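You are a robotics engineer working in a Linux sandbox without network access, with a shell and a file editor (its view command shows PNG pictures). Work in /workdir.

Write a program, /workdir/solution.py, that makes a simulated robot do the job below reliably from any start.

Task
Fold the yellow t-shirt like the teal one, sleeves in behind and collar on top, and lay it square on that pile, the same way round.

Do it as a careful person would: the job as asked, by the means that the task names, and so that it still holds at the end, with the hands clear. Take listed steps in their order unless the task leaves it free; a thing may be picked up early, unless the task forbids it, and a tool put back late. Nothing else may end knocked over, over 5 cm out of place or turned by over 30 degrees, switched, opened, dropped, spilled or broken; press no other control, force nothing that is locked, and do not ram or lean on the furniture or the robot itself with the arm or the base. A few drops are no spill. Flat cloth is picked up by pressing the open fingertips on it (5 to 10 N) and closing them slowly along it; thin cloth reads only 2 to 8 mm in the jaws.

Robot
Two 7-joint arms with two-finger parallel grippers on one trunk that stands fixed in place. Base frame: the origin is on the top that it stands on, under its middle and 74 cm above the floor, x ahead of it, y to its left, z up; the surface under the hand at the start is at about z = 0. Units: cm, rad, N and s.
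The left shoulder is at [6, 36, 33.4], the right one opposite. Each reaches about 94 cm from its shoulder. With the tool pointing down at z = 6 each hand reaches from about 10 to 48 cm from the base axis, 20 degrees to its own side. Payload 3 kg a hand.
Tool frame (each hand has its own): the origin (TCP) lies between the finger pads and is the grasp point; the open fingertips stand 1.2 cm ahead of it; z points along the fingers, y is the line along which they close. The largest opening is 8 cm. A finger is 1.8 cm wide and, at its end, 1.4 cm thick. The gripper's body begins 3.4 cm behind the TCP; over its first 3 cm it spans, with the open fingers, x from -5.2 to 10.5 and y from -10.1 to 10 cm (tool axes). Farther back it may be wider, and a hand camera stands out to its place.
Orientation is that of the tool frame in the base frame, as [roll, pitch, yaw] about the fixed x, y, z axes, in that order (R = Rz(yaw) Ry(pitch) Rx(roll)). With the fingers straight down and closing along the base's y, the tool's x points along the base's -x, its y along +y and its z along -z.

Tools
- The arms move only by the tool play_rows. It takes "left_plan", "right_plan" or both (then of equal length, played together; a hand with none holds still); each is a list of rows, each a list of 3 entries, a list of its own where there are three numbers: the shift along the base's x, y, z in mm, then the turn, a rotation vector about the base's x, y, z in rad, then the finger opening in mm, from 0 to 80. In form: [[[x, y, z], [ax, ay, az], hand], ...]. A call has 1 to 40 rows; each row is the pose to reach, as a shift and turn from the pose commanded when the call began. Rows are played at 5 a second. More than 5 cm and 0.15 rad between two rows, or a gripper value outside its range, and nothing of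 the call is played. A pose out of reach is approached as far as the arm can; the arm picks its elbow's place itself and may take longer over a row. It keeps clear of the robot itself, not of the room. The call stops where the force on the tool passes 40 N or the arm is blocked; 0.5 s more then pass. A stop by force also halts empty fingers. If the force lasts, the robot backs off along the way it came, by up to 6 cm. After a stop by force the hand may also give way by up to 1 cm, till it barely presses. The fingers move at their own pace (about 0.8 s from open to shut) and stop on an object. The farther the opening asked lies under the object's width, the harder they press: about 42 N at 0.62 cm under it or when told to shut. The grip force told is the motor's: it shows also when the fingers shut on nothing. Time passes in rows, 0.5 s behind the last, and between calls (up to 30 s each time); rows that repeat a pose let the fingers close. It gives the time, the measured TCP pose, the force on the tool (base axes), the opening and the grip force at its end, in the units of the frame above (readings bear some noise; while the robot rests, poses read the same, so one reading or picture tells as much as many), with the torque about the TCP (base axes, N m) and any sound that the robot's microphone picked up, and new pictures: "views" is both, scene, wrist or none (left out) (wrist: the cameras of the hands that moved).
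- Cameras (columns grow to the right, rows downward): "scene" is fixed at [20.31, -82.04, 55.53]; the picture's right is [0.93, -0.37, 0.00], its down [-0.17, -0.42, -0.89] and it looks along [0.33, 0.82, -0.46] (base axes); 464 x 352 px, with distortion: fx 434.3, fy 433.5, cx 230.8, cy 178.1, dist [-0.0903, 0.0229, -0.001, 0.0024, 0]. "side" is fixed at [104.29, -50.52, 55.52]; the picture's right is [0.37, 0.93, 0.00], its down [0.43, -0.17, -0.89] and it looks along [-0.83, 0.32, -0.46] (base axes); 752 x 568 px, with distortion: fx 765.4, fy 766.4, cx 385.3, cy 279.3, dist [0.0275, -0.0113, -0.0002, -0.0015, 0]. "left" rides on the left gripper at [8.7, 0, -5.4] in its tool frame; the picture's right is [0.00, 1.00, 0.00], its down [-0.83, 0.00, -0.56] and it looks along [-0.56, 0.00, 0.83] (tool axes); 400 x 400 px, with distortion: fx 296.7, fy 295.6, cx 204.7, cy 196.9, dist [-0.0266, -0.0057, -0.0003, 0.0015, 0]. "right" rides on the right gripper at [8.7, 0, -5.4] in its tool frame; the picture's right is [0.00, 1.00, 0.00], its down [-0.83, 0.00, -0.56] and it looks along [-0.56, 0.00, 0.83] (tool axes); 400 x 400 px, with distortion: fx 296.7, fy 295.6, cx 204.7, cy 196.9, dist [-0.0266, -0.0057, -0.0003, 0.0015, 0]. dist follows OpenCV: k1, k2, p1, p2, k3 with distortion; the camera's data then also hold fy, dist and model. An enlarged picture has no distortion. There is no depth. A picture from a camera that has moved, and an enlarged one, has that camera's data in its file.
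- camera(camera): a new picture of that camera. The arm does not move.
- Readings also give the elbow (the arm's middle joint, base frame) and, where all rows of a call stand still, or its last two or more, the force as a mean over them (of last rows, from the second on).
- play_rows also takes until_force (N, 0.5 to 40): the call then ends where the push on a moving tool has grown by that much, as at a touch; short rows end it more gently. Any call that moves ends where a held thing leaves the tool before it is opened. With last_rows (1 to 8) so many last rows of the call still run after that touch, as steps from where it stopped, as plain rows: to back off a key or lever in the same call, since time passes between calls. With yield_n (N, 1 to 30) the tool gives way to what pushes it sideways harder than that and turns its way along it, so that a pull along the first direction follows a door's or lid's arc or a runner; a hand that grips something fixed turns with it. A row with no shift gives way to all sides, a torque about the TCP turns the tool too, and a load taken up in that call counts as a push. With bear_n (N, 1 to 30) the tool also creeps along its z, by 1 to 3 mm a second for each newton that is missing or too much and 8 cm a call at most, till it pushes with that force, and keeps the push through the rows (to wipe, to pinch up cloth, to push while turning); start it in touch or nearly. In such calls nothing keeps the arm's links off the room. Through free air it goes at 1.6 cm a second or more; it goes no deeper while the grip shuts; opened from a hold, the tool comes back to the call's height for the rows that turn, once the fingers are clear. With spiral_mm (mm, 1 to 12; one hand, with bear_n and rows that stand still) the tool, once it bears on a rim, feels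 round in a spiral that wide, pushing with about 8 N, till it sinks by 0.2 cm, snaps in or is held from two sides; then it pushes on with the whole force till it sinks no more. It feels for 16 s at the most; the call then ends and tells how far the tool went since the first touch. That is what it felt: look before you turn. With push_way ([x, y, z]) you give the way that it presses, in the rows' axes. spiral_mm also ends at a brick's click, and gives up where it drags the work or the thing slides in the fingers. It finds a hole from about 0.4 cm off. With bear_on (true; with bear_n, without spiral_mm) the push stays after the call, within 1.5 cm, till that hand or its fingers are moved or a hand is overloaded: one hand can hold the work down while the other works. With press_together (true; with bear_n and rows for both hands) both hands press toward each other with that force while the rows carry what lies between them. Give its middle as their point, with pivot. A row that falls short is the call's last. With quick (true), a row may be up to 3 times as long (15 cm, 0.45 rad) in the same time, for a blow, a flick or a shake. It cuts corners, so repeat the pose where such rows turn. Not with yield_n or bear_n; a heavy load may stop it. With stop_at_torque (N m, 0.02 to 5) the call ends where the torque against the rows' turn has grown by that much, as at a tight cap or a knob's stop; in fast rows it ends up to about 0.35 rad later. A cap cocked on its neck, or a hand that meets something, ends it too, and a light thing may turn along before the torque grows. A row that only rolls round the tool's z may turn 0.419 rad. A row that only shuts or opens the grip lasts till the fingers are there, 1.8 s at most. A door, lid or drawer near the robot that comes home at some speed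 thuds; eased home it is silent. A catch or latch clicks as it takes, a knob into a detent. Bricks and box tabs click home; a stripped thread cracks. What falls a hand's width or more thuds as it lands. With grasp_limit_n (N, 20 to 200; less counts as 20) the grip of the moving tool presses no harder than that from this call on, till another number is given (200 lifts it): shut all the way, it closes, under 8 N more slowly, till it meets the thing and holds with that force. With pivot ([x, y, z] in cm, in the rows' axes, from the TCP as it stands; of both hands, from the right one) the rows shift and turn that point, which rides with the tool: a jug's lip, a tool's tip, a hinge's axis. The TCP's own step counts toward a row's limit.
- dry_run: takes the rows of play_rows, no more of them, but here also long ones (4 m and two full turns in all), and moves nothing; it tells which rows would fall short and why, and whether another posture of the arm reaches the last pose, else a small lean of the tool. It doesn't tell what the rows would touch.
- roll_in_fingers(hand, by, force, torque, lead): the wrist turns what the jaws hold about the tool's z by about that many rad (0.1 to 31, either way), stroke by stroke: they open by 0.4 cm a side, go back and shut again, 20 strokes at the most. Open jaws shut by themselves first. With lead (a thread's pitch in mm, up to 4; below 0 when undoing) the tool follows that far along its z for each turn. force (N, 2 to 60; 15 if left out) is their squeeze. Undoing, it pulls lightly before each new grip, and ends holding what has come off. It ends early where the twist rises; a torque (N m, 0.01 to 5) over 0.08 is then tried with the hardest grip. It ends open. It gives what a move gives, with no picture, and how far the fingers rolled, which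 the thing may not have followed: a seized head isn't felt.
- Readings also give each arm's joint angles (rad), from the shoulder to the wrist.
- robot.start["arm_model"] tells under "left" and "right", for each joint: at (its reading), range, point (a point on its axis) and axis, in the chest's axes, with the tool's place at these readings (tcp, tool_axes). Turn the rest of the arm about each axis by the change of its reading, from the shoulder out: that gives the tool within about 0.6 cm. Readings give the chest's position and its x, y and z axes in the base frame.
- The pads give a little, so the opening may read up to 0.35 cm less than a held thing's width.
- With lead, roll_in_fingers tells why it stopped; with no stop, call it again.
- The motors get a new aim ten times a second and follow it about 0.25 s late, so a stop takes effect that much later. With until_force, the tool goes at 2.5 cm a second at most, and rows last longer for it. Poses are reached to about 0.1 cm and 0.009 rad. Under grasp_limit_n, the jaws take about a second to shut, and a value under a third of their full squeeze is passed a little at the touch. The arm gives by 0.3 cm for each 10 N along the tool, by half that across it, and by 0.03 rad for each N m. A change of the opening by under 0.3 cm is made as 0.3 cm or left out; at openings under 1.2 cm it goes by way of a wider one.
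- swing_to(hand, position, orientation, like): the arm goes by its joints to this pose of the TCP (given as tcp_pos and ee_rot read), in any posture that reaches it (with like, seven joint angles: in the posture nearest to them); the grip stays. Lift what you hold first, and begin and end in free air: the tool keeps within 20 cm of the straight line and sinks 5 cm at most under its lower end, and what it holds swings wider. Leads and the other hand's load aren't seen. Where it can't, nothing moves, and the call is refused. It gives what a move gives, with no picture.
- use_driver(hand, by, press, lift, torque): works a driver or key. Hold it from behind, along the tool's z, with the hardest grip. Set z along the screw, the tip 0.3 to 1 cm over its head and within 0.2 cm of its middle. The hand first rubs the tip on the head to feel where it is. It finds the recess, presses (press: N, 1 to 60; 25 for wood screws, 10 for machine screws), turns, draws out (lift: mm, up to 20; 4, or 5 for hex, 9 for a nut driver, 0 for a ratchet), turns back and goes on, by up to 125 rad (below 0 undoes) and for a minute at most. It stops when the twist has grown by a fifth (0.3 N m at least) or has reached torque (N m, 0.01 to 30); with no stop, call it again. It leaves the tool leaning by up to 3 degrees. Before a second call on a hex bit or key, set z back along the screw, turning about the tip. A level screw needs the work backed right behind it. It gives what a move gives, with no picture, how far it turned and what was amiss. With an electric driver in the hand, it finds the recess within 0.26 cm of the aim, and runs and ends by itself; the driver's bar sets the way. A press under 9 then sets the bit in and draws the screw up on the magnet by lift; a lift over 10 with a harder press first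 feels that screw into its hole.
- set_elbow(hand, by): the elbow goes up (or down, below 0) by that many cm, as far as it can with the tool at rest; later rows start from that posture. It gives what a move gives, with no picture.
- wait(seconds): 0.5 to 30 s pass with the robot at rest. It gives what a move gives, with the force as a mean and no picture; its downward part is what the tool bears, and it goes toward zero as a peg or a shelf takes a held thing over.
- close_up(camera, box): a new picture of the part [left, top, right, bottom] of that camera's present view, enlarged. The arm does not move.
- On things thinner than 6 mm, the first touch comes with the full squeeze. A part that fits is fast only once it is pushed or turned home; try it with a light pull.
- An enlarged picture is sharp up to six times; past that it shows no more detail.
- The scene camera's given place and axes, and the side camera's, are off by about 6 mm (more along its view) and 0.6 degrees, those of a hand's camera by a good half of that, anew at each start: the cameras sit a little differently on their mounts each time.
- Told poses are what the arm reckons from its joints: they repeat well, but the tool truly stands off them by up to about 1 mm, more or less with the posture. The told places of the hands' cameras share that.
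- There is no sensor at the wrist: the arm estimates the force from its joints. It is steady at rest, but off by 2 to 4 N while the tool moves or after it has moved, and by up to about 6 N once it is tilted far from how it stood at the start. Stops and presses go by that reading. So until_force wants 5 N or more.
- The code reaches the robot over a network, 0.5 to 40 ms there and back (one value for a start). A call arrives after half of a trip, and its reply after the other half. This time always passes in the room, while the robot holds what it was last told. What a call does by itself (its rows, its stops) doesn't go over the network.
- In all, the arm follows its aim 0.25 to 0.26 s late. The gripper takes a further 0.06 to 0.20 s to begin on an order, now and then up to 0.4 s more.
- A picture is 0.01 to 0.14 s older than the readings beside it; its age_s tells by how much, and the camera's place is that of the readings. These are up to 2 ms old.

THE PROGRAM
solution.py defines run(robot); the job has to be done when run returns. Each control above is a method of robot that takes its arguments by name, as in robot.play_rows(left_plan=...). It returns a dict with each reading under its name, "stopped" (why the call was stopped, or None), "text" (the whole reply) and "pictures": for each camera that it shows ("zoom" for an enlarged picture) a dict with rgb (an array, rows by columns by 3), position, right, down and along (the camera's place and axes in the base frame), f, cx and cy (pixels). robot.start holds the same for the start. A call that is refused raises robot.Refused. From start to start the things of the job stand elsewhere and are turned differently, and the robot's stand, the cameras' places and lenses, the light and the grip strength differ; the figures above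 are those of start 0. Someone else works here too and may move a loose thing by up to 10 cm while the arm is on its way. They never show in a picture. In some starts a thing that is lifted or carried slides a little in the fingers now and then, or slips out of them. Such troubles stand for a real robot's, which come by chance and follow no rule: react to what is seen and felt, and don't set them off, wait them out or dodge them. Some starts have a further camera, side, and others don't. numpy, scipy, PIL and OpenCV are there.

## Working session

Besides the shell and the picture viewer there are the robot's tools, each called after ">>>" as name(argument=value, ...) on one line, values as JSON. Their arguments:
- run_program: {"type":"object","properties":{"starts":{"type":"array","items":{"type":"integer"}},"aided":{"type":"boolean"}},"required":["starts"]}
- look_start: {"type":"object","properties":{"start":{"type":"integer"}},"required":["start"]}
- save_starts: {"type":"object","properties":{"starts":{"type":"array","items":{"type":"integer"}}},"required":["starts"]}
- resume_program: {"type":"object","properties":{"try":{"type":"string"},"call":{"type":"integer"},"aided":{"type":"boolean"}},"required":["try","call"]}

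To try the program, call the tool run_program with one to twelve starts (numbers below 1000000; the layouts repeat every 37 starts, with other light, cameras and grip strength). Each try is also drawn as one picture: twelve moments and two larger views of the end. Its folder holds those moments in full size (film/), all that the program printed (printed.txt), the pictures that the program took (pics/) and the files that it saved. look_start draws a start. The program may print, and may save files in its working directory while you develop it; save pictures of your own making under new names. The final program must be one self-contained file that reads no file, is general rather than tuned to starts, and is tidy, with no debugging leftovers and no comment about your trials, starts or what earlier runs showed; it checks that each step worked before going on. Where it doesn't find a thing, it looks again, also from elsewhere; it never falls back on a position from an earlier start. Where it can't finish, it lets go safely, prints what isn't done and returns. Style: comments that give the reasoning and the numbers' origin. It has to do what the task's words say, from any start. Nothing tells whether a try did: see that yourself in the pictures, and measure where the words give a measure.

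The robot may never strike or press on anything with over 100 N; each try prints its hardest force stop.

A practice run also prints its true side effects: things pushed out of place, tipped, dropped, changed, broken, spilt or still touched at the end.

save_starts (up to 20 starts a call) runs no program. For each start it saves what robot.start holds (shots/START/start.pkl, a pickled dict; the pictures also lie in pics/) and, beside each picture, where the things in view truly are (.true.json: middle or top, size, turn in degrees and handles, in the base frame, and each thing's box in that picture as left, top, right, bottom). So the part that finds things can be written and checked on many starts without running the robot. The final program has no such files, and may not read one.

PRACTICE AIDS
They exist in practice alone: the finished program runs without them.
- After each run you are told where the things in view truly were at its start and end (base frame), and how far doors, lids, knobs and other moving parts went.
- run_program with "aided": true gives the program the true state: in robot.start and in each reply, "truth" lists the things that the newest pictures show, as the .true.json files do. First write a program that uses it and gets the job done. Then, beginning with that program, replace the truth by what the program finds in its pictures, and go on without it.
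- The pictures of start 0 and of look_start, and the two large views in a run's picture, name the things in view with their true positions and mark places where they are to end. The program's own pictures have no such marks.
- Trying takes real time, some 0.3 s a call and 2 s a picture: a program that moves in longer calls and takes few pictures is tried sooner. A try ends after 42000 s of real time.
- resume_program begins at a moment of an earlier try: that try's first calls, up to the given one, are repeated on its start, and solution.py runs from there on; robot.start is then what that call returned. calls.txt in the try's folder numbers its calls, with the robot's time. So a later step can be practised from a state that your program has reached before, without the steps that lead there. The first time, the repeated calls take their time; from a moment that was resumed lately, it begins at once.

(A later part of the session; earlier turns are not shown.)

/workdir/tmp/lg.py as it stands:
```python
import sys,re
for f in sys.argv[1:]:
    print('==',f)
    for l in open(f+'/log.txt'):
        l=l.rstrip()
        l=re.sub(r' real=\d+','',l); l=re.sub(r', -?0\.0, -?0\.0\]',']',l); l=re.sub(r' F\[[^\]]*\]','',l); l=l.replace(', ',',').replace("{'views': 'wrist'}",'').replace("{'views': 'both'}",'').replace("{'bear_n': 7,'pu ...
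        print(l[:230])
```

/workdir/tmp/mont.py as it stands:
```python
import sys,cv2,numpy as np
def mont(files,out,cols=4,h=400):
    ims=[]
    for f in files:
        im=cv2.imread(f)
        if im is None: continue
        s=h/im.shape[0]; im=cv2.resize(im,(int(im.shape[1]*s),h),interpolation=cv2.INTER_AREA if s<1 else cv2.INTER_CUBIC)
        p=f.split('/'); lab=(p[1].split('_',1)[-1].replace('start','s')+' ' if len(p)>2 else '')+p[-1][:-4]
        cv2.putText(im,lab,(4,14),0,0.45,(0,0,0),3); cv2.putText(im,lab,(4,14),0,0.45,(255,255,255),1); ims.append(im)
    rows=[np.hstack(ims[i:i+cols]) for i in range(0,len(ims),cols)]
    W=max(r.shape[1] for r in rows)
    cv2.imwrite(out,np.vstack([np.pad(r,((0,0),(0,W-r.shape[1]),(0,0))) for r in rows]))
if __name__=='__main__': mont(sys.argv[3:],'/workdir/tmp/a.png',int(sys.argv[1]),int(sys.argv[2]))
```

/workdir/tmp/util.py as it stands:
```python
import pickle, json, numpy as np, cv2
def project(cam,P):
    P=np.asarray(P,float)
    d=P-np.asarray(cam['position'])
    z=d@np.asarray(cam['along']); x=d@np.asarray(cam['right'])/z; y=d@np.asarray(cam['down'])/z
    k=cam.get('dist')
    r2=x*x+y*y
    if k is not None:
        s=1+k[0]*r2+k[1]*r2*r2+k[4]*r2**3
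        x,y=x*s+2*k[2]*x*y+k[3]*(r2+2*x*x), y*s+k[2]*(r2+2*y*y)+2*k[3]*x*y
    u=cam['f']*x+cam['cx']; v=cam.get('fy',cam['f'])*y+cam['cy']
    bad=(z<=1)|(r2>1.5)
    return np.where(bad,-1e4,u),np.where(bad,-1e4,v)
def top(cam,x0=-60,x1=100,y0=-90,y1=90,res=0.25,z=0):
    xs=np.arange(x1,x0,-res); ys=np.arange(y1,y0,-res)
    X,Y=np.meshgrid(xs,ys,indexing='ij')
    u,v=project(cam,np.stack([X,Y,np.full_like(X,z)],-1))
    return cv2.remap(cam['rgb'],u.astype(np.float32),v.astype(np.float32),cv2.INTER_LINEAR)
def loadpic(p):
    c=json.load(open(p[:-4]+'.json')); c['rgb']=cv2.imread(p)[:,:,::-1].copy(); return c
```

View /workdir/tmp/a.png

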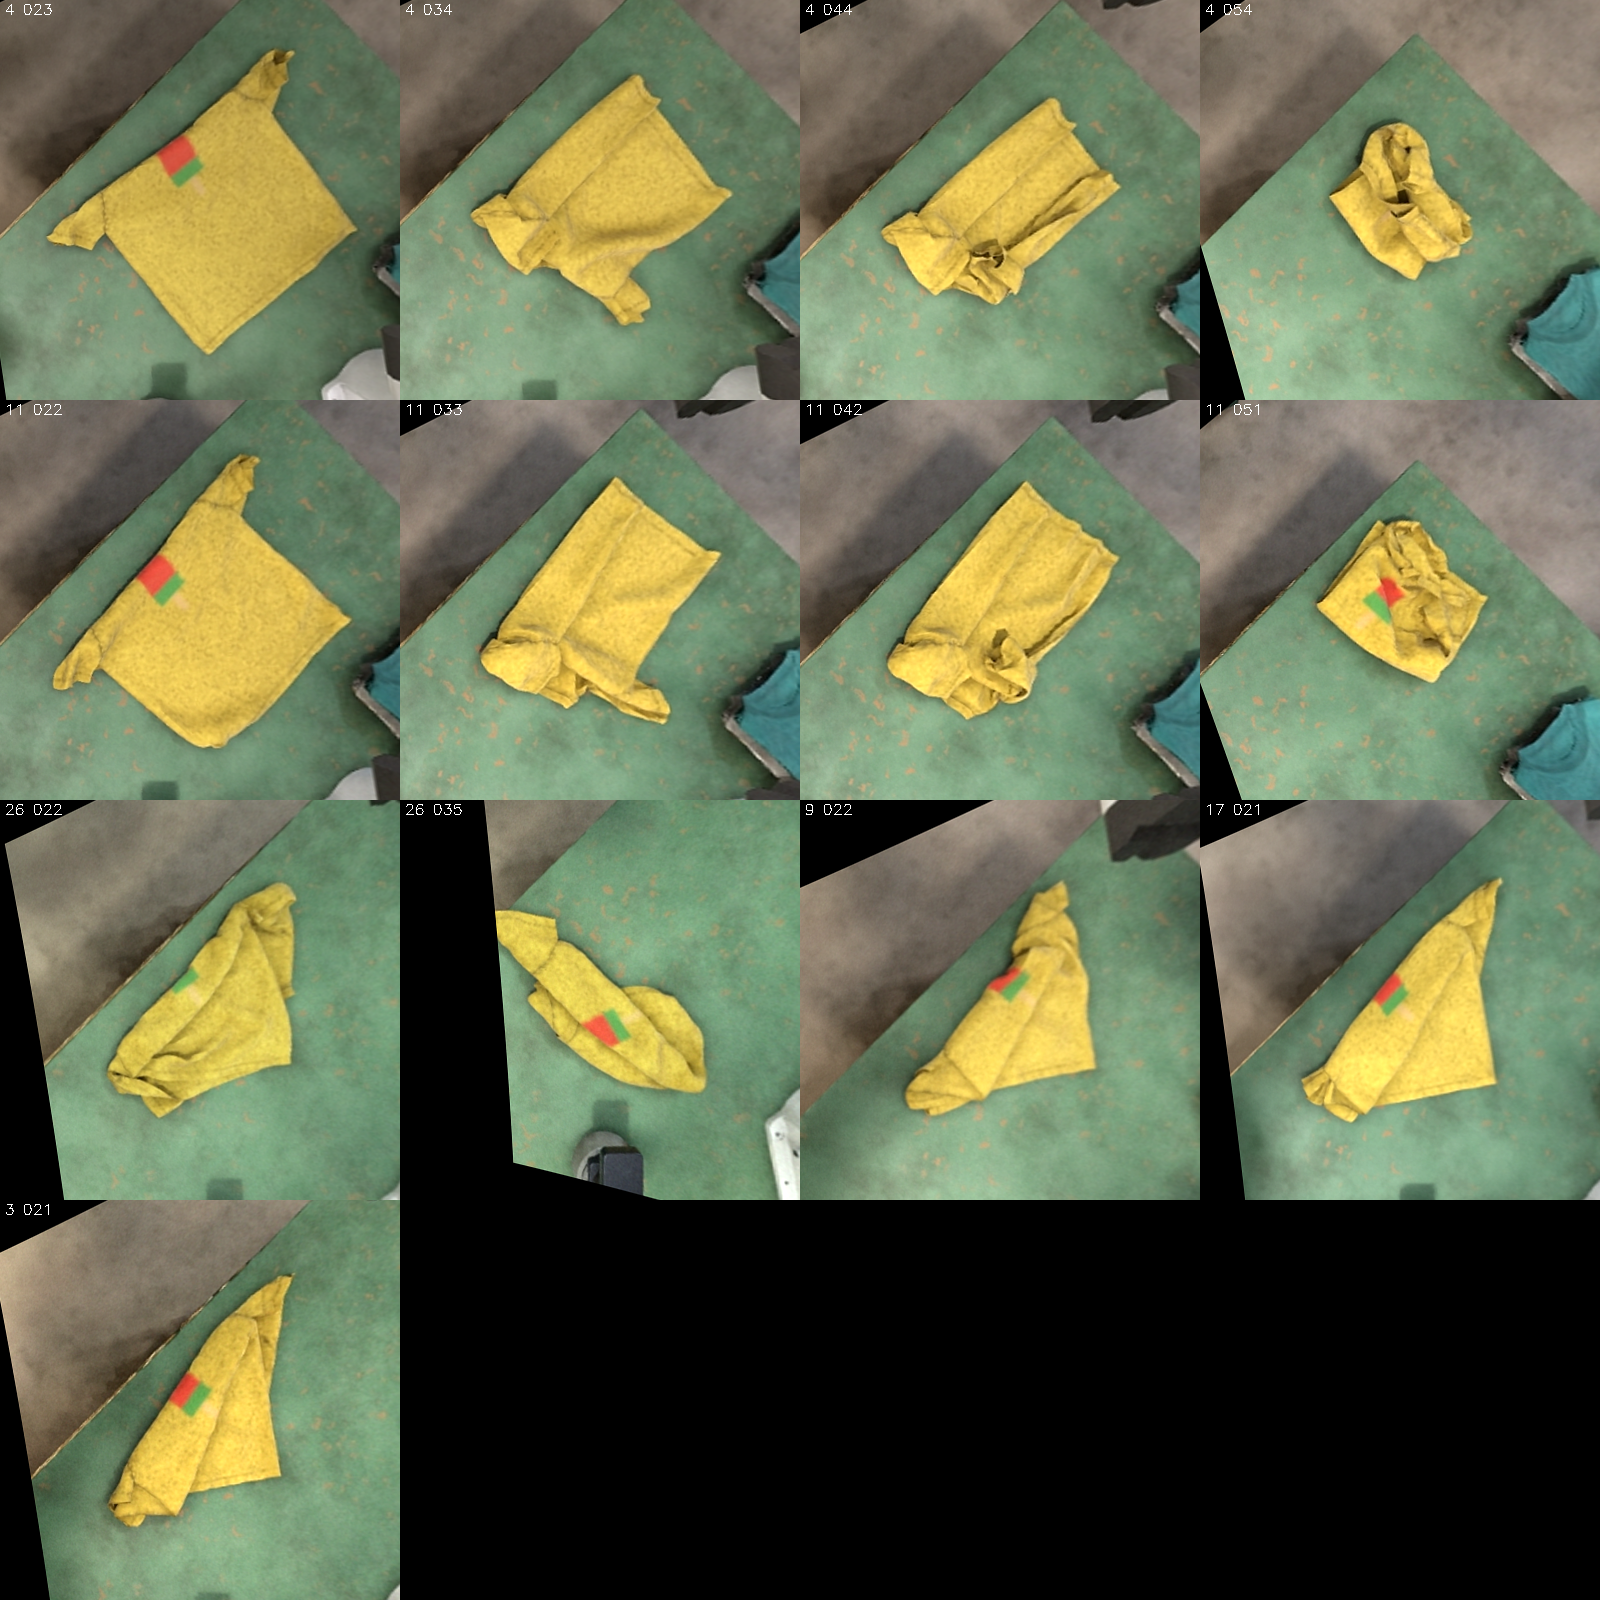

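```bash
cd /workdir
python3 tmp/lg.py runs/010_start{11,0,31,14,26,3,17} | grep -E "==|stopped|ERR[1-9]|\| " | grep -v "dry\|stops so far" | cut -c1-200 | head -48; grep -h "stopped in row" runs/010_start{9,0,17}/log.txt | sed 's/.*stopped in/stopped in/' | cut -c1-400;  python3 tmp/mont.py 4 400 $(ls runs/010_start4/pics/*_left.png | tail -1) $(ls runs/010_start4/pics/*_right.png | tail -1) $(ls runs/010_start11/pics/*_left.png | tail -1) $(ls runs/010_start11/pics/*_right.png | tail -1)
```

```text
== runs/010_start11
m8 t=39.1 rows=18 l:[9.7,-11.1,32.5,-0.2,-0.3,0.1] w0.4 ERR10.6 r:[38.4,-40.2,35.4,1.9,0.1,-0.2] w0.32 ERR6.4 
     | left hand out of reach,approached as far as the arm can: row 15 (row 15: the arm would meet the other arm; short by 2.8 cm and 0.052 rad)
m29 t=110.7 rows=4 r:[46.7,-12.2,1.8,0.9] w0.38 ERR1.2 BEAR
m32 t=122.2 rows=30 r:[25.3,-45.3,13.5,2.3,-0.2,0.2] w0.38 ERR10.8 
     | right hand out of reach,approached as far as the arm can: row 26 (row 26: joint 4,7 at its end (1 is at the shoulder); short by 2.0 cm and 0.0 rad)
== runs/010_start0
m14 t=57.6 rows=16 l:[24.9,16.8,1.8,-2.0,0.1,0.2] w0.36 ERR11.3 r:[15.5,-1.7,2.0,1.1] w0.0 ERR18.4  stopped in row 2 (left hand): the force on the tool passed its limit at 40 N (the readings are from 
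m18 t=75.8 rows=4 l:[43.5,-8.7,1.5,-3.0,-0.2,-0.0] w0.21 ERR1.0 r:[32.2,-10.3,1.6,0.1,0.3,0.0] w0.0 ERR0.9 BEAR
== runs/010_start31
m8 t=38.0 rows=25 l:[9.2,-10.8,31.1,-0.2,-0.4,0.1] w0.55 ERR15.5 r:[39.4,-37.6,35.7,0.9] w0.39 ERR13.0 
     | left hand out of reach,approached as far as the arm can: row 19 (row 19: the arm would meet the other arm; short by 1.1 cm and 0.052 rad)
m13 t=58.4 rows=4 l:[21.9,8.9,2.1,-2.8,-0.2,-0.1] w0.39 r:[16.3,2.4,1.6,0.9,0.2,0.2] w0.23 ERR0.6 BEAR stopped in row 3 (right hand): the force on the tool passed its limit at 40 N (the readings are f
m14 t=60.5 rows=23 l:[21.9,8.9,7.9,-2.8,-0.2,-0.1] w0.35 ERR45.3 r:[16.3,2.4,9.4,0.9,0.2,0.2] w0.23 ERR65.7 
     | left hand out of reach,approached as far as the arm can: row 2 (row 2: the arm would meet the robot's body; short by 1.9 cm and 0.0 rad)
m15 t=64.2 rows=37 l:[32.4,-0.3,20.2,-1.8] w0.35 ERR23.9 r:[42.9,-24.9,24.1,1.8] w0.0 ERR23.0  stopped in row 11 (right hand): the held thing left the tool; the commanded pose is now the measured one
m20 t=76.8 rows=13 l:[42.3,-8.8,2.0,-0.3,0.2,-0.1] w0.23 ERR9.3 r:[53.2,-11.7,1.9,2.9,-0.2,0.1] w0.23 ERR4.2  stopped in row 3 (left hand): the force on the tool passed its limit at 55 N (the readings
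m23 t=85.9 rows=16 l:[55.1,-6.3,2.5,-2.9,-0.2,-0.1] w4.02 ERR0.6 r:[48.4,-10.7,2.4,0.2,0.2,0.1] w4.02 ERR1.5
m24 t=86.7 rows=4 l:[54.9,-6.3,2.2,-2.9,-0.2,-0.1] w4.02 ERR0.8 r:[48.3,-10.6,2.3,0.2,0.2,0.1] w4.02 ERR1.4 BEAR stopped in row 2 (right hand): the force on the tool passed its limit at 54 N (the read
     | left hand out of reach,approached as far as the arm can: row 1 (row 1: joint 1,2 at its end (1 is at the shoulder); short by 0.5 cm and 0.052 rad)
m25 t=88.1 rows=14 l:[49.6,-1.8,8.8,-2.7,-0.2,-0.1] w0.35 ERR24.4 r:[44.0,-7.3,8.7,0.4,0.2,0.2] w0.0 ERR22.1  stopped in row 5 (left hand): the force on the tool passed its limit at 51 N (the readings
== runs/010_start14
m8 t=39.5 rows=17 l:[8.6,-11.4,32.5,-0.2,-0.3,0.1] w0.61 ERR10.0 r:[40.9,-39.3,35.4,1.9,0.0,-0.1] w0.38 ERR8.8 
     | left hand out of reach,approached as far as the arm can: row 13 (row 13: the arm would meet the other arm; short by 0.4 cm and 0.017 rad)
m9 t=41.6 rows=14 l:[15.8,0.9,14.4,-0.2,-0.5,0.1] w0.58 ERR21.2 r:[51.3,-29.3,14.6,1.9] w0.0 ERR21.5  stopped in row 8 (right hand): the held thing left the tool; the commanded pose is now the measure
m12 t=52.1 rows=19 l:[9.6,7.0,13.5,-0.2,0.3,-0.1] w2.98 ERR11.3 r:[16.7,4.3,13.3,2.9,-0.3,0.0] w2.98 ERR11.5  stopped in row 16 (left hand): the force on the tool passed its limit at 46 N (the reading
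== runs/010_start26
m18 t=86.5 rows=26 l:[31.3,5.6,21.1,0.4,0.1,0.2] w2.24 ERR18.9 r:[43.0,3.1,20.9,3.4,-0.1,-0.2] w2.17 ERR23.9
     | right hand out of reach,approached as far as the arm can: row 17 (row 17: the arm would meet the other arm; short by 0.7 cm and 0.035 rad)
== runs/010_start3
m8 t=39.3 rows=18 l:[3.3,-17.6,34.7,-0.2,-0.5,0.1] w0.57 ERR1.3 r:[35.1,-44.3,35.1,1.9,0.2,-0.5] w0.33 ERR1.2 
     | left hand out of reach,approached as far as the arm can: row 18 (row 18: the arm would meet the other arm; short by 1.2 cm and 0.017 rad)
     | right hand out of reach,approached as far as the arm can: row 18 (row 18: the arm would meet the other arm; short by 1.2 cm and 0.07 rad)
m12 t=54.2 rows=28 l:[27.2,12.2,25.0,-0.3,-0.3,-0.1] w2.25 ERR23.2 r:[32.6,-1.6,24.8,3.1,0.1,0.3] w2.22 ERR27.6  stopped in row 17 (right hand): the force on the tool passed its limit at 49 N (the rea
== runs/010_start17
m8 t=37.6 rows=18 l:[3.5,-15.8,34.0,-0.2,-0.5,0.1] w0.59 ERR4.2 r:[34.4,-42.6,35.1,1.9,0.1,-0.3] w0.31 ERR3.4  stopped in row 18 (left hand): the arm was blocked (arm near the other arm); the commande
     | left hand out of reach,approached as far as the arm can: row 18 (row 18: the arm would meet the other arm; short by 1.9 cm and 0.035 rad)
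     | right hand out of reach,approached as far as the arm can: row 18 (row 18: the arm would meet the other arm; short by 1.2 cm and 0.07 rad)
m12 t=53.7 rows=20 l:[25.1,13.7,11.6,-2.3,-0.2,-0.2] w2.96 ERR9.5 r:[22.9,6.8,11.8,0.8,0.2,0.2] w3.0 ERR9.9  stopped in row 17 (left hand): the force on the tool passed its limit at 47 N (the readings
stopped in row 16 (left hand): the force on the tool passed its limit at 46 N (the readings are from after the stop) (hand on the other arm); the commanded pose is now the measured one
stopped in row 2 (left hand): the force on the tool passed its limit at 40 N (the readings are from after the stop); the commanded pose is now the measured one
stopped in row 18 (left hand): the arm was blocked (arm near the other arm); the commanded pose is now the measured one
stopped in row 17 (left hand): the force on the tool passed its limit at 47 N (the readings are from after the stop) (hand on the other arm); the commanded pose is now the measured one
```

View /workdir/tmp/a.png

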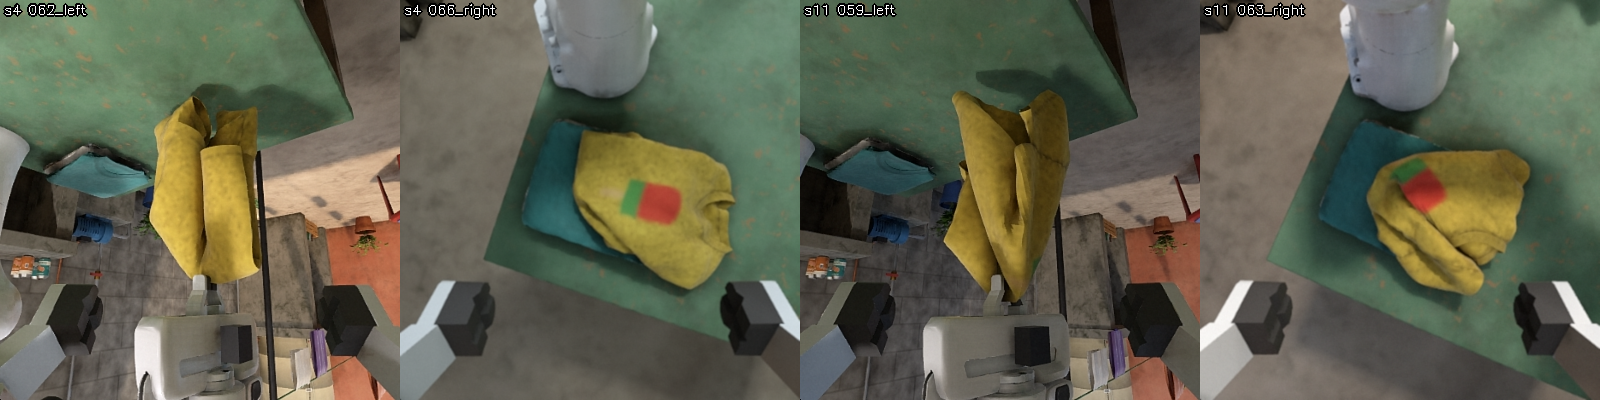

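```bash
cd /workdir; wc -l dev/*.py; cat dev/a_core.py dev/log.py dev/b_arms.py
```

```text
  110 dev/a_core.py
   88 dev/b_arms.py
   46 dev/base0.py
   92 dev/c_plan.py
   82 dev/d_shirt.py
   20 dev/log.py
   62 dev/x2.py
   27 dev/x3.py
  209 dev/x4.py
  736 total
import cv2
import numpy as np
from scipy import ndimage, optimize
from scipy.spatial.transform import Rotation

HANDS = ('left', 'right')
OTHER = {'left': 'right', 'right': 'left'}
SIDE = {'left': 1, 'right': -1}
BASE = {'left': np.array([6.0, 36.0]), 'right': np.array([6.0, -36.0])}
CAMERA_AT = np.array([8.7, 0.0, -5.4])
CAMERA_SLANT = 0.594


def unit(angle):
    return np.stack([np.cos(angle), np.sin(angle)], -1)


def bearing(v):
    return np.arctan2(v[..., 1], v[..., 0])


def wrap(angle):
    return (angle + np.pi) % (2 * np.pi) - np.pi


def length(v):
    return np.linalg.norm(v, axis=-1)


def project(pic, points):
    d = points - np.asarray(pic['position'])
    depth = d @ np.asarray(pic['along'])
    ahead = depth > 1
    depth = np.where(ahead, depth, 1)
    x, y = d @ np.asarray(pic['right']) / depth, d @ np.asarray(pic['down']) / depth
    r2 = x * x + y * y
    k1, k2, p1, p2, k3 = pic.get('dist', np.zeros(5))
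    radial = 1 + r2 * (k1 + r2 * (k2 + r2 * k3))
    u = pic['f'] * (x * radial + 2 * p1 * x * y + p2 * (r2 + 2 * x * x)) + pic['cx']
    v = pic.get('fy', pic['f']) * (y * radial + p1 * (r2 + 2 * y * y) + 2 * p2 * x * y) + pic['cy']
    good = ahead & (r2 < 1.5)
    return np.where(good, u, -99).astype(np.float32), np.where(good, v, -99).astype(np.float32)


def hsv(rgb):
    return cv2.split(cv2.cvtColor(cv2.GaussianBlur(rgb, (0, 0), 0.8).astype(np.float32) / 255, cv2.COLOR_RGB2HSV))


def is_yellow(rgb):
    h, s, v = hsv(rgb)
    return (h > 33) & (h < 66) & (s > 0.48) & (v > 0.08)


def is_teal(rgb):
    h, s, v = hsv(rgb)
    return (h > 164) & (h < 200) & (s > 0.33) & (v > 0.12)


def is_table(rgb):
    h, s, v = hsv(rgb)
    return (h > 62) & (h < 152) & (s > 0.1) & (s < 0.5) & (v > 0.1)


class Grid:
    def __init__(self, centre, half, step):
        self.step = step
        self.origin = np.asarray(centre[:2], float) - half
        self.n = int(2 * half / step)
        self.xy = self.origin + step * np.moveaxis(np.indices((self.n, self.n)), 0, -1)

    def sample(self, pic, image, z, outside=0):
        u, v = project(pic, np.dstack([self.xy, np.full((self.n, self.n), z)]))
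        return cv2.remap(image.astype(np.float32), u, v, cv2.INTER_LINEAR, borderValue=outside)

    def read(self, field, xy):
        index = np.moveaxis((xy - self.origin) / self.step, -1, 0)
        return ndimage.map_coordinates(field, index.reshape(2, -1), order=1, mode='nearest').reshape(xy.shape[:-1])


def largest(mask):
    labels, count = ndimage.label(mask)
    if not count:
        return mask
    return labels == 1 + np.argmax(np.bincount(labels.ravel())[1:])


def find_table(pics):
    grid = Grid((25, 0), 95, 1.0)
    score = np.zeros((grid.n, grid.n))
    for pic in pics:
        rgb = pic['rgb']
        top = is_table(rgb) | is_yellow(rgb) | is_teal(rgb)
        h, s, v = hsv(rgb)
        vote = np.where(top, 1.0, np.where((s > 0.1) & (h < 45), -1.0, -0.3))
        score += grid.sample(pic, vote, 0.0)
    score = np.clip(score, -1, 1)
    seen = score != 0
    xy, score = grid.xy[seen], score[seen]
    best = (-np.inf,)
    for angle in np.radians(np.arange(0, 90)):
        ways = unit(angle + np.arange(4) * np.pi / 2)
        along = np.rint(xy @ ways.T).astype(int)
        edges = np.full(4, 30)
        for k in list(range(4)) * 3:
            inside = (np.delete(along, k, 1) <= np.delete(edges, k)).all(1)
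            gain = np.cumsum(np.bincount(along[inside, k].clip(0), score[inside]))
            edges[k] = np.argmax(gain)
        if gain.max() > best[0]:
            best = (gain.max(), ways, edges.astype(float))
    return best[1], best[2]


import os, time, json
class Log:
    def __init__(s): s.f=open('log.txt','a'); s.t0=time.time(); s.n=0
    def __call__(s,*a): print(*a,file=s.f,flush=True)
    def call(s,arms,paths,opt):
        l=arms.reading; s.n+=1
        o=[f"m{s.n} t={l['time_s']:.1f} real={time.time()-s.t0:.0f} rows={len(next(iter(paths.values())))}"]
        for h,p in paths.items():
            e=length(arms.now(h)[:3]-p[-1][:3])
            o.append(f"{h[0]}:{np.round(arms.now(h)[:6],1).tolist()} F{l[h+'_force']} w{l[h+'_width']}"+(f' ERR{e:.1f}' if e>0.4 else ''))
        s(*o,opt or '', l['stopped'] or '')
        for line in l['text'].split('\n'):
            if line and not any(line.startswith(k) for k in ('time_s','left_','right_','chest','left joints','right joints','stopped')): s('     |',line[:300])
    def truth(s,rep,tag=''):
        for t in rep.get('truth',[]):
            if 'yellow' in t['name']: s(tag,'TRUTH',t['own_corners'],'neck',t['neck'],'open',t['lies_open'],'top',t['top_z']); return t
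LOG=Log()
START=int(os.getcwd().split('start')[-1].split('_')[0]) if 'start' in os.getcwd() else -1


def pose(xy, z, yaw, lean=(0, 0), grip=0):
    return np.array([xy[0], xy[1], z, yaw, lean[0], lean[1], grip], float)


def attitude(p):
    tip = np.stack([p[..., 5], -p[..., 4], 0 * p[..., 4]], -1)
    return Rotation.from_rotvec(tip) * Rotation.from_euler('z', p[..., 3]) * Rotation.from_euler('y', np.pi)


def camera_pose(at, target, grip=80, yaw=None):
    d = np.asarray(target, float) - at
    yaw = bearing(d) if yaw is None else yaw
    p = pose(at, at[2], yaw, d[:2] / (length(d[:2]) + 1e-9) * np.arctan2(length(d[:2]), -d[2]) - CAMERA_SLANT * unit(yaw), grip)
    p[:3] -= attitude(p).apply(CAMERA_AT)
    return p


class Arms:
    def __init__(self, robot):
        self.robot = robot
        self.reading = robot.start
        self.grip = {h: 80.0 if robot.start[h + '_width'] > 4 else 0.0 for h in HANDS}

    def width(self, hand):
        return self.reading[hand + '_width']

    def now(self, hand):
        place = np.array(self.reading[hand + '_tcp_pos'])
        turn = Rotation.from_euler('xyz', self.reading[hand + '_ee_rot'])
        z = turn.apply([0, 0, 1])
        lean = z[:2] / (length(z[:2]) + 1e-9) * np.arctan2(length(z[:2]), -z[2])
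        x = (Rotation.from_rotvec([-lean[1], lean[0], 0]) * turn).apply([-1, 0, 0])
        middle = bearing(place[:2] - BASE[hand]) - SIDE[hand] * 0.785
        return pose(place, place[2], middle + wrap(bearing(x) - middle), lean, self.grip[hand])

    def rows(self, hand, path):
        start = self.now(hand)
        turns = (attitude(path) * attitude(start).inv()).as_rotvec()
        return [[((p[:3] - start[:3]) * 10).tolist(), t.tolist(), float(p[6])] for p, t in zip(path, turns)]

    def play(self, paths, **options):
        count = len(next(iter(paths.values())))
        for i in range(0, count, 40):
            plans = {h + '_plan': self.rows(h, np.array(p[i:i + 40])) for h, p in paths.items()}
            self.reading = self.robot.play_rows(**plans, **options)
            for h, p in paths.items():
                self.grip[h] = p[i:i + 40][-1][6]
            LOG.call(self, paths, options)
            if self.reading['stopped']:
                return False
        return all(length(self.now(h)[:3] - p[-1][:3]) < 1.0 for h, p in paths.items())

    def paths(self, stops):
        """stops: dicts hand -> pose, with optional 'speed' (cm/s) and 'stay' (rows)"""
        at = {h: self.now(h) for h in HANDS if any(h in s for s in stops)}
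        paths = {h: [] for h in at}
        for stop in stops:
            goal = {h: np.array(stop.get(h, at[h]), float) for h in at}
            step = stop.get('speed', 23) / 5
            count = max(max(length(goal[h][:3] - at[h][:3]) / step, length(goal[h][3:6] - at[h][3:6]) / 0.13) for h in at)
            count = max(1, int(np.ceil(count)))
            for h in at:
                for t in [*np.arange(1, count + 1) / count, *[1] * stop.get('stay', 0)]:
                    paths[h].append(np.append((at[h] + t * (goal[h] - at[h]))[:6], goal[h][6]))
            at = goal
        return paths

    def move(self, *stops, **options):
        return self.play(self.paths(stops), **options)

    def can(self, *stops):
        paths = self.paths(stops)
        count = len(next(iter(paths.values())))
        keep = np.unique(np.linspace(0, count - 1, 40).round().astype(int))
        try:
            text = self.robot.dry_run(**{h + '_plan': self.rows(h, np.array(p)[keep]) for h, p in paths.items()})['text']
        except self.robot.Refused as e:
            LOG('   refused', e)
            return False
        if 'short' in text: LOG('   dry', count, text[:260].replace('\n', ' | '))
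        return 'short' not in text

    def picture(self, camera, box=None):
        if box is None:
            return self.robot.camera(camera=camera)['pictures'][camera]
        return self.robot.close_up(camera=camera, box=[int(b) for b in box])['pictures']['zoom']
```

```bash
cd /workdir; cat dev/c_plan.py dev/d_shirt.py
```

```text
RADII = np.array([9, 8, 8, 7, 6.5, 6.5, 6, 6, 7, 7, 6, 5, 3.5, 4, 3.5, 3, 2.5])
TWISTS = (0, -0.5, 0.5, -1.0, 1.0, -1.57, 1.57)
TILTS = np.array([0, 0.25, -0.3, -0.55])
PILE_HALF = np.array([11.45, 9.45])
PILE_TOP = 4.2


def direction(v):
    return v / (length(v)[..., None] + 1e-9)


def links(hand, p):
    x, y, z = np.moveaxis(attitude(p.reshape(-1, 7)).as_matrix().reshape(*p.shape[:-1], 3, 3), -1, 0)
    tcp, shoulder = p[..., :3], np.append(BASE[hand], 33.4)
    flange = tcp - 20.7 * z
    out = direction((flange - shoulder) * [1, 1, 0])
    wrist = flange - 8.8 * direction(out - z * (out * z).sum(-1, keepdims=True))
    span, way = length(wrist - shoulder)[..., None], direction(wrist - shoulder)
    along = (32.66 ** 2 - 39.28 ** 2 + span ** 2) / (2 * span)
    up = [0, 0, 1] * (way * out).sum(-1, keepdims=True) - out * way[..., 2:]
    elbow = shoulder + along * way + np.sqrt((32.66 ** 2 - along ** 2).clip(0)) * direction(up)
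    spheres = ([shoulder * [1, 1, t] + 0 * tcp for t in (0.25, 0.6, 1)]
               + [shoulder + t * (elbow - shoulder) for t in (0.33, 0.67, 1)]
               + [elbow + t * (wrist - elbow) for t in (0.25, 0.5, 0.75, 1)]
               + [flange, flange + 8 * z] + [tcp - 7 * z + t * y for t in (-7, 0, 7)] + [tcp - 6 * z + 8 * x, tcp - z])
    return np.stack(spheres, -2), span[..., 0]


def worry(margin):
    return np.exp(-np.maximum(margin, -8) / 1.2)


class Room:
    def __init__(self, ways, edges, pile, collar):
        self.ways, self.edges, self.pile, self.collar = ways, edges, np.asarray(pile), collar

    def inside_edge(self, xy):
        return (self.edges - xy @ self.ways.T).min(-1)

    def off_pile(self, xy, z=0):
        beyond = abs((xy - self.pile) @ unit(self.collar + np.array([0, np.pi / 2])).T) - PILE_HALF
        beyond = np.concatenate([beyond, (0 * beyond[..., 0] + np.where(z > PILE_TOP, z - PILE_TOP, -99))[..., None]], -1)
        return length(beyond.clip(0)) + beyond.max(-1).clip(max=0)

    def off_robot(self, xy):
        return np.minimum.reduce([length(xy) - 5.5] + [length(xy - BASE[h]) - 9 for h in HANDS])

    def free(self, xy):
        return np.minimum.reduce([self.inside_edge(xy), self.off_pile(xy), self.off_robot(xy)])

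    def arm_cost(self, hand, poses, on_pile):
        spheres, span = links(hand, poses)
        margins = [span - 20, 72 - span,
                   10 * (2.86 - abs(poses[..., 3] - bearing(poses[..., :2] - BASE[hand]) + SIDE[hand] * 0.785)),
                   (length(spheres[..., :2]) - RADII).min(-1) - 2,
                   (length(spheres[..., 10:, None, :] - spheres[..., None, :3, :]) - RADII[10:, None] - RADII[:3]).min((-1, -2))]
        if not on_pile:
            margins.append((self.off_pile(spheres[..., 12:, :2], spheres[..., 12:, 2]) - RADII[12:]).min(-1) - 0.5)
        return spheres.astype(np.float32), worry(np.array(margins)).sum(0)

    def plan(self, tracks, twists=TWISTS, on_pile=False, twist_cost=0.15):
        poses, spheres, cost = {}, {}, {}
        for hand, track in tracks.items():
            track = np.asarray(track, float)
            if track.shape[1] == 7:
                poses[hand], extra = track[:, None, None], 0
            else:
                yaw = np.unwrap(track[:, 3])[:, None] + twists
                yaw -= 2 * np.pi * np.rint((yaw - bearing(track[:, :2] - BASE[hand])[:, None] + SIDE[hand] * 0.785).mean(0) / (2 * np.pi))
                p = poses[hand] = np.zeros((*yaw.shape, len(TILTS), 7))
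                p[..., :3], p[..., 3] = track[:, None, None, :3], yaw[..., None]
                p[..., 4:6] = unit(p[..., 3]) * TILTS[:, None]
                p[..., :2] -= 1.2 * p[..., 4:6]
                extra = twist_cost * np.abs(twists)[:, None] + 0.2 * abs(TILTS)
            spheres[hand], cost[hand] = self.arm_cost(hand, poses[hand], on_pile)
            cost[hand] = cost[hand] + extra
        a, b = (spheres[h].reshape(len(spheres[h]), -1, 3) for h in HANDS)
        apart = np.sqrt(abs((a * a).sum(-1)[:, :, None] + (b * b).sum(-1)[:, None] - 2 * a @ b.transpose(0, 2, 1)))
        apart = apart.reshape(-1, *spheres['left'].shape[1:4], *spheres['right'].shape[1:4])
        radii = RADII.astype(np.float32)
        gap = ((apart - radii[:, None, None, None]).min(3) - radii).min(-1)
        total = worry(gap) + cost['left'][..., None, None] + cost['right'][:, None, None]
        each = total.min((2, 4))
        overall = (each.mean(0) + each.max(0)) / 2
        i, j = np.unravel_index(overall.argmin(), overall.shape)
        chosen = total[:, i, :, j]
        ti, tj = np.unravel_index(chosen.reshape(len(chosen), -1).argmin(1), chosen.shape[1:])
        every = np.arange(len(chosen))
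        pick = lambda h, twist, tilt: poses[h][every % len(poses[h]), twist, tilt]
        return overall[i, j], dict(left=pick('left', i, ti), right=pick('right', j, tj))


FOLD = 9.45
SLEEVE = np.array([23.0, -11.3])
HEM = np.array([15.3, -41.8])
HALF_OUTLINE = np.array([(5.3, 0), (14, -4), (24, -11), (20, -18.5), (15.8, -16.5), (16.3, -43)])


class Frame:
    def __init__(self, origin, angle, sign):
        self.origin, self.angle, self.sign = np.asarray(origin, float), angle, sign
        self.axes = np.array([sign * unit(angle - np.pi / 2), unit(angle)])

    def __call__(self, points):
        return self.origin + np.asarray(points, float) @ self.axes

    def local(self, xy):
        return (xy - self.origin) @ self.axes.T


def facing(first, a, b):
    """Tracks for two hands at points a and b (rows of x, y, z); hand `first` is at a."""
    a, b = np.asarray(a, float), np.asarray(b, float)
    way = bearing(b - a)
    return {first: np.c_[a, way], OTHER[first]: np.c_[b, way + np.pi]}


def lift(frame, rows):
    rows = np.asarray(rows, float)
    return np.c_[frame(rows[:, :2]), rows[:, 2]]


def lay_track(frame, fold=True):
    out = []
    for (x, y), drop in ((SLEEVE, 0), (HEM, 7)):
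        flap = x - FOLD
        rows = [(x - 50, y, 49 - drop), (x - 28, y, 27 - drop * 0.6), (x - 9, y, 8)]
        if fold:
            rows += [(x - 0.3 * flap, y, 1.5 + 0.5 * flap), (FOLD, y, 1.5 + 0.85 * flap), (FOLD - flap, y, 2.5)]
        else:
            rows += [(x, y, 2.2)]
        out.append(lift(frame, rows))
    return out


def far_track(frame):
    return [lift(frame, [(-x, y, 1.5), (-FOLD, y, 1.5 + 0.85 * (x - FOLD)), (x - 2 * FOLD, y, 2.5)]) for x, y in (SLEEVE, HEM)]


def half_track(frame):
    return [lift(frame, [(x, -2, 1.5), (x, -12, 15), (x, -22, 20), (x, -33, 15), (x, -43, 3)]) for x in (7.8, -7.8)]


def berths(room, count=60):
    grid = np.stack(np.meshgrid(np.arange(12, 56, 2.0), np.arange(-36, 37, 2.0)), -1).reshape(-1, 2)
    grid = grid[room.free(grid) > FOLD]
    panel = np.array([(x, y) for x in (-FOLD, FOLD) for y in np.linspace(-21.5, 21.5, 9)] + [(0, 21.5), (0, -21.5)])
    mid = [0, 21.5]
    flap = np.array([(-16.3, y) for y in np.linspace(-43, -5, 7)] + [(-21, -18)]) + mid
    far = np.array([SLEEVE, HEM]) * [-1, 1] + mid
    near = np.array([(x - 0.3 * (x - FOLD), y) for x, y in (SLEEVE, HEM)]) + mid
    ends = np.array([(x, y) for x in (-7.8, 7.8) for y in (-21.5, 19.5)])
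    found = []
    for angle in np.radians(np.arange(0, 360, 10)):
        for sign in (1, -1):
            axes = Frame((0, 0), angle, sign).axes
            at = lambda points: grid[:, None] + points @ axes
            hands = at(np.r_[far, near, ends])
            cost = (worry(room.free(at(panel)).min(1) - 0.5) + 0.3 * worry(room.free(at(flap)).min(1) / 3)
                    + worry(room.free(at(far)).min(1) - 1) + 0.3 * worry(room.off_pile(at(np.r_[far, ends])).min(1) / 2 - 2)
                    + worry(room.off_robot(hands).min(1) - 7))
            found += [(cost[i], Frame(grid[i] + 21.5 * axes[1], angle, sign)) for i in np.argsort(cost)[:2]]
    found.sort(key=lambda f: f[0])
    rated = []
    for cost, frame in found[:count]:
        parts = []
        for track in (lay_track, far_track, half_track):
            a, b = track(frame)
            lead = (a - b)[0] / length((a - b)[0])
            parts.append(min((room.plan(facing(h, a, b), TWISTS)[0], h) for h in HANDS if lead[1] * SIDE[h] > -0.4))
        rated.append((cost + sum(p[0] for p in parts), frame, cost, parts))
    return sorted(rated, key=lambda r: r[0])
```

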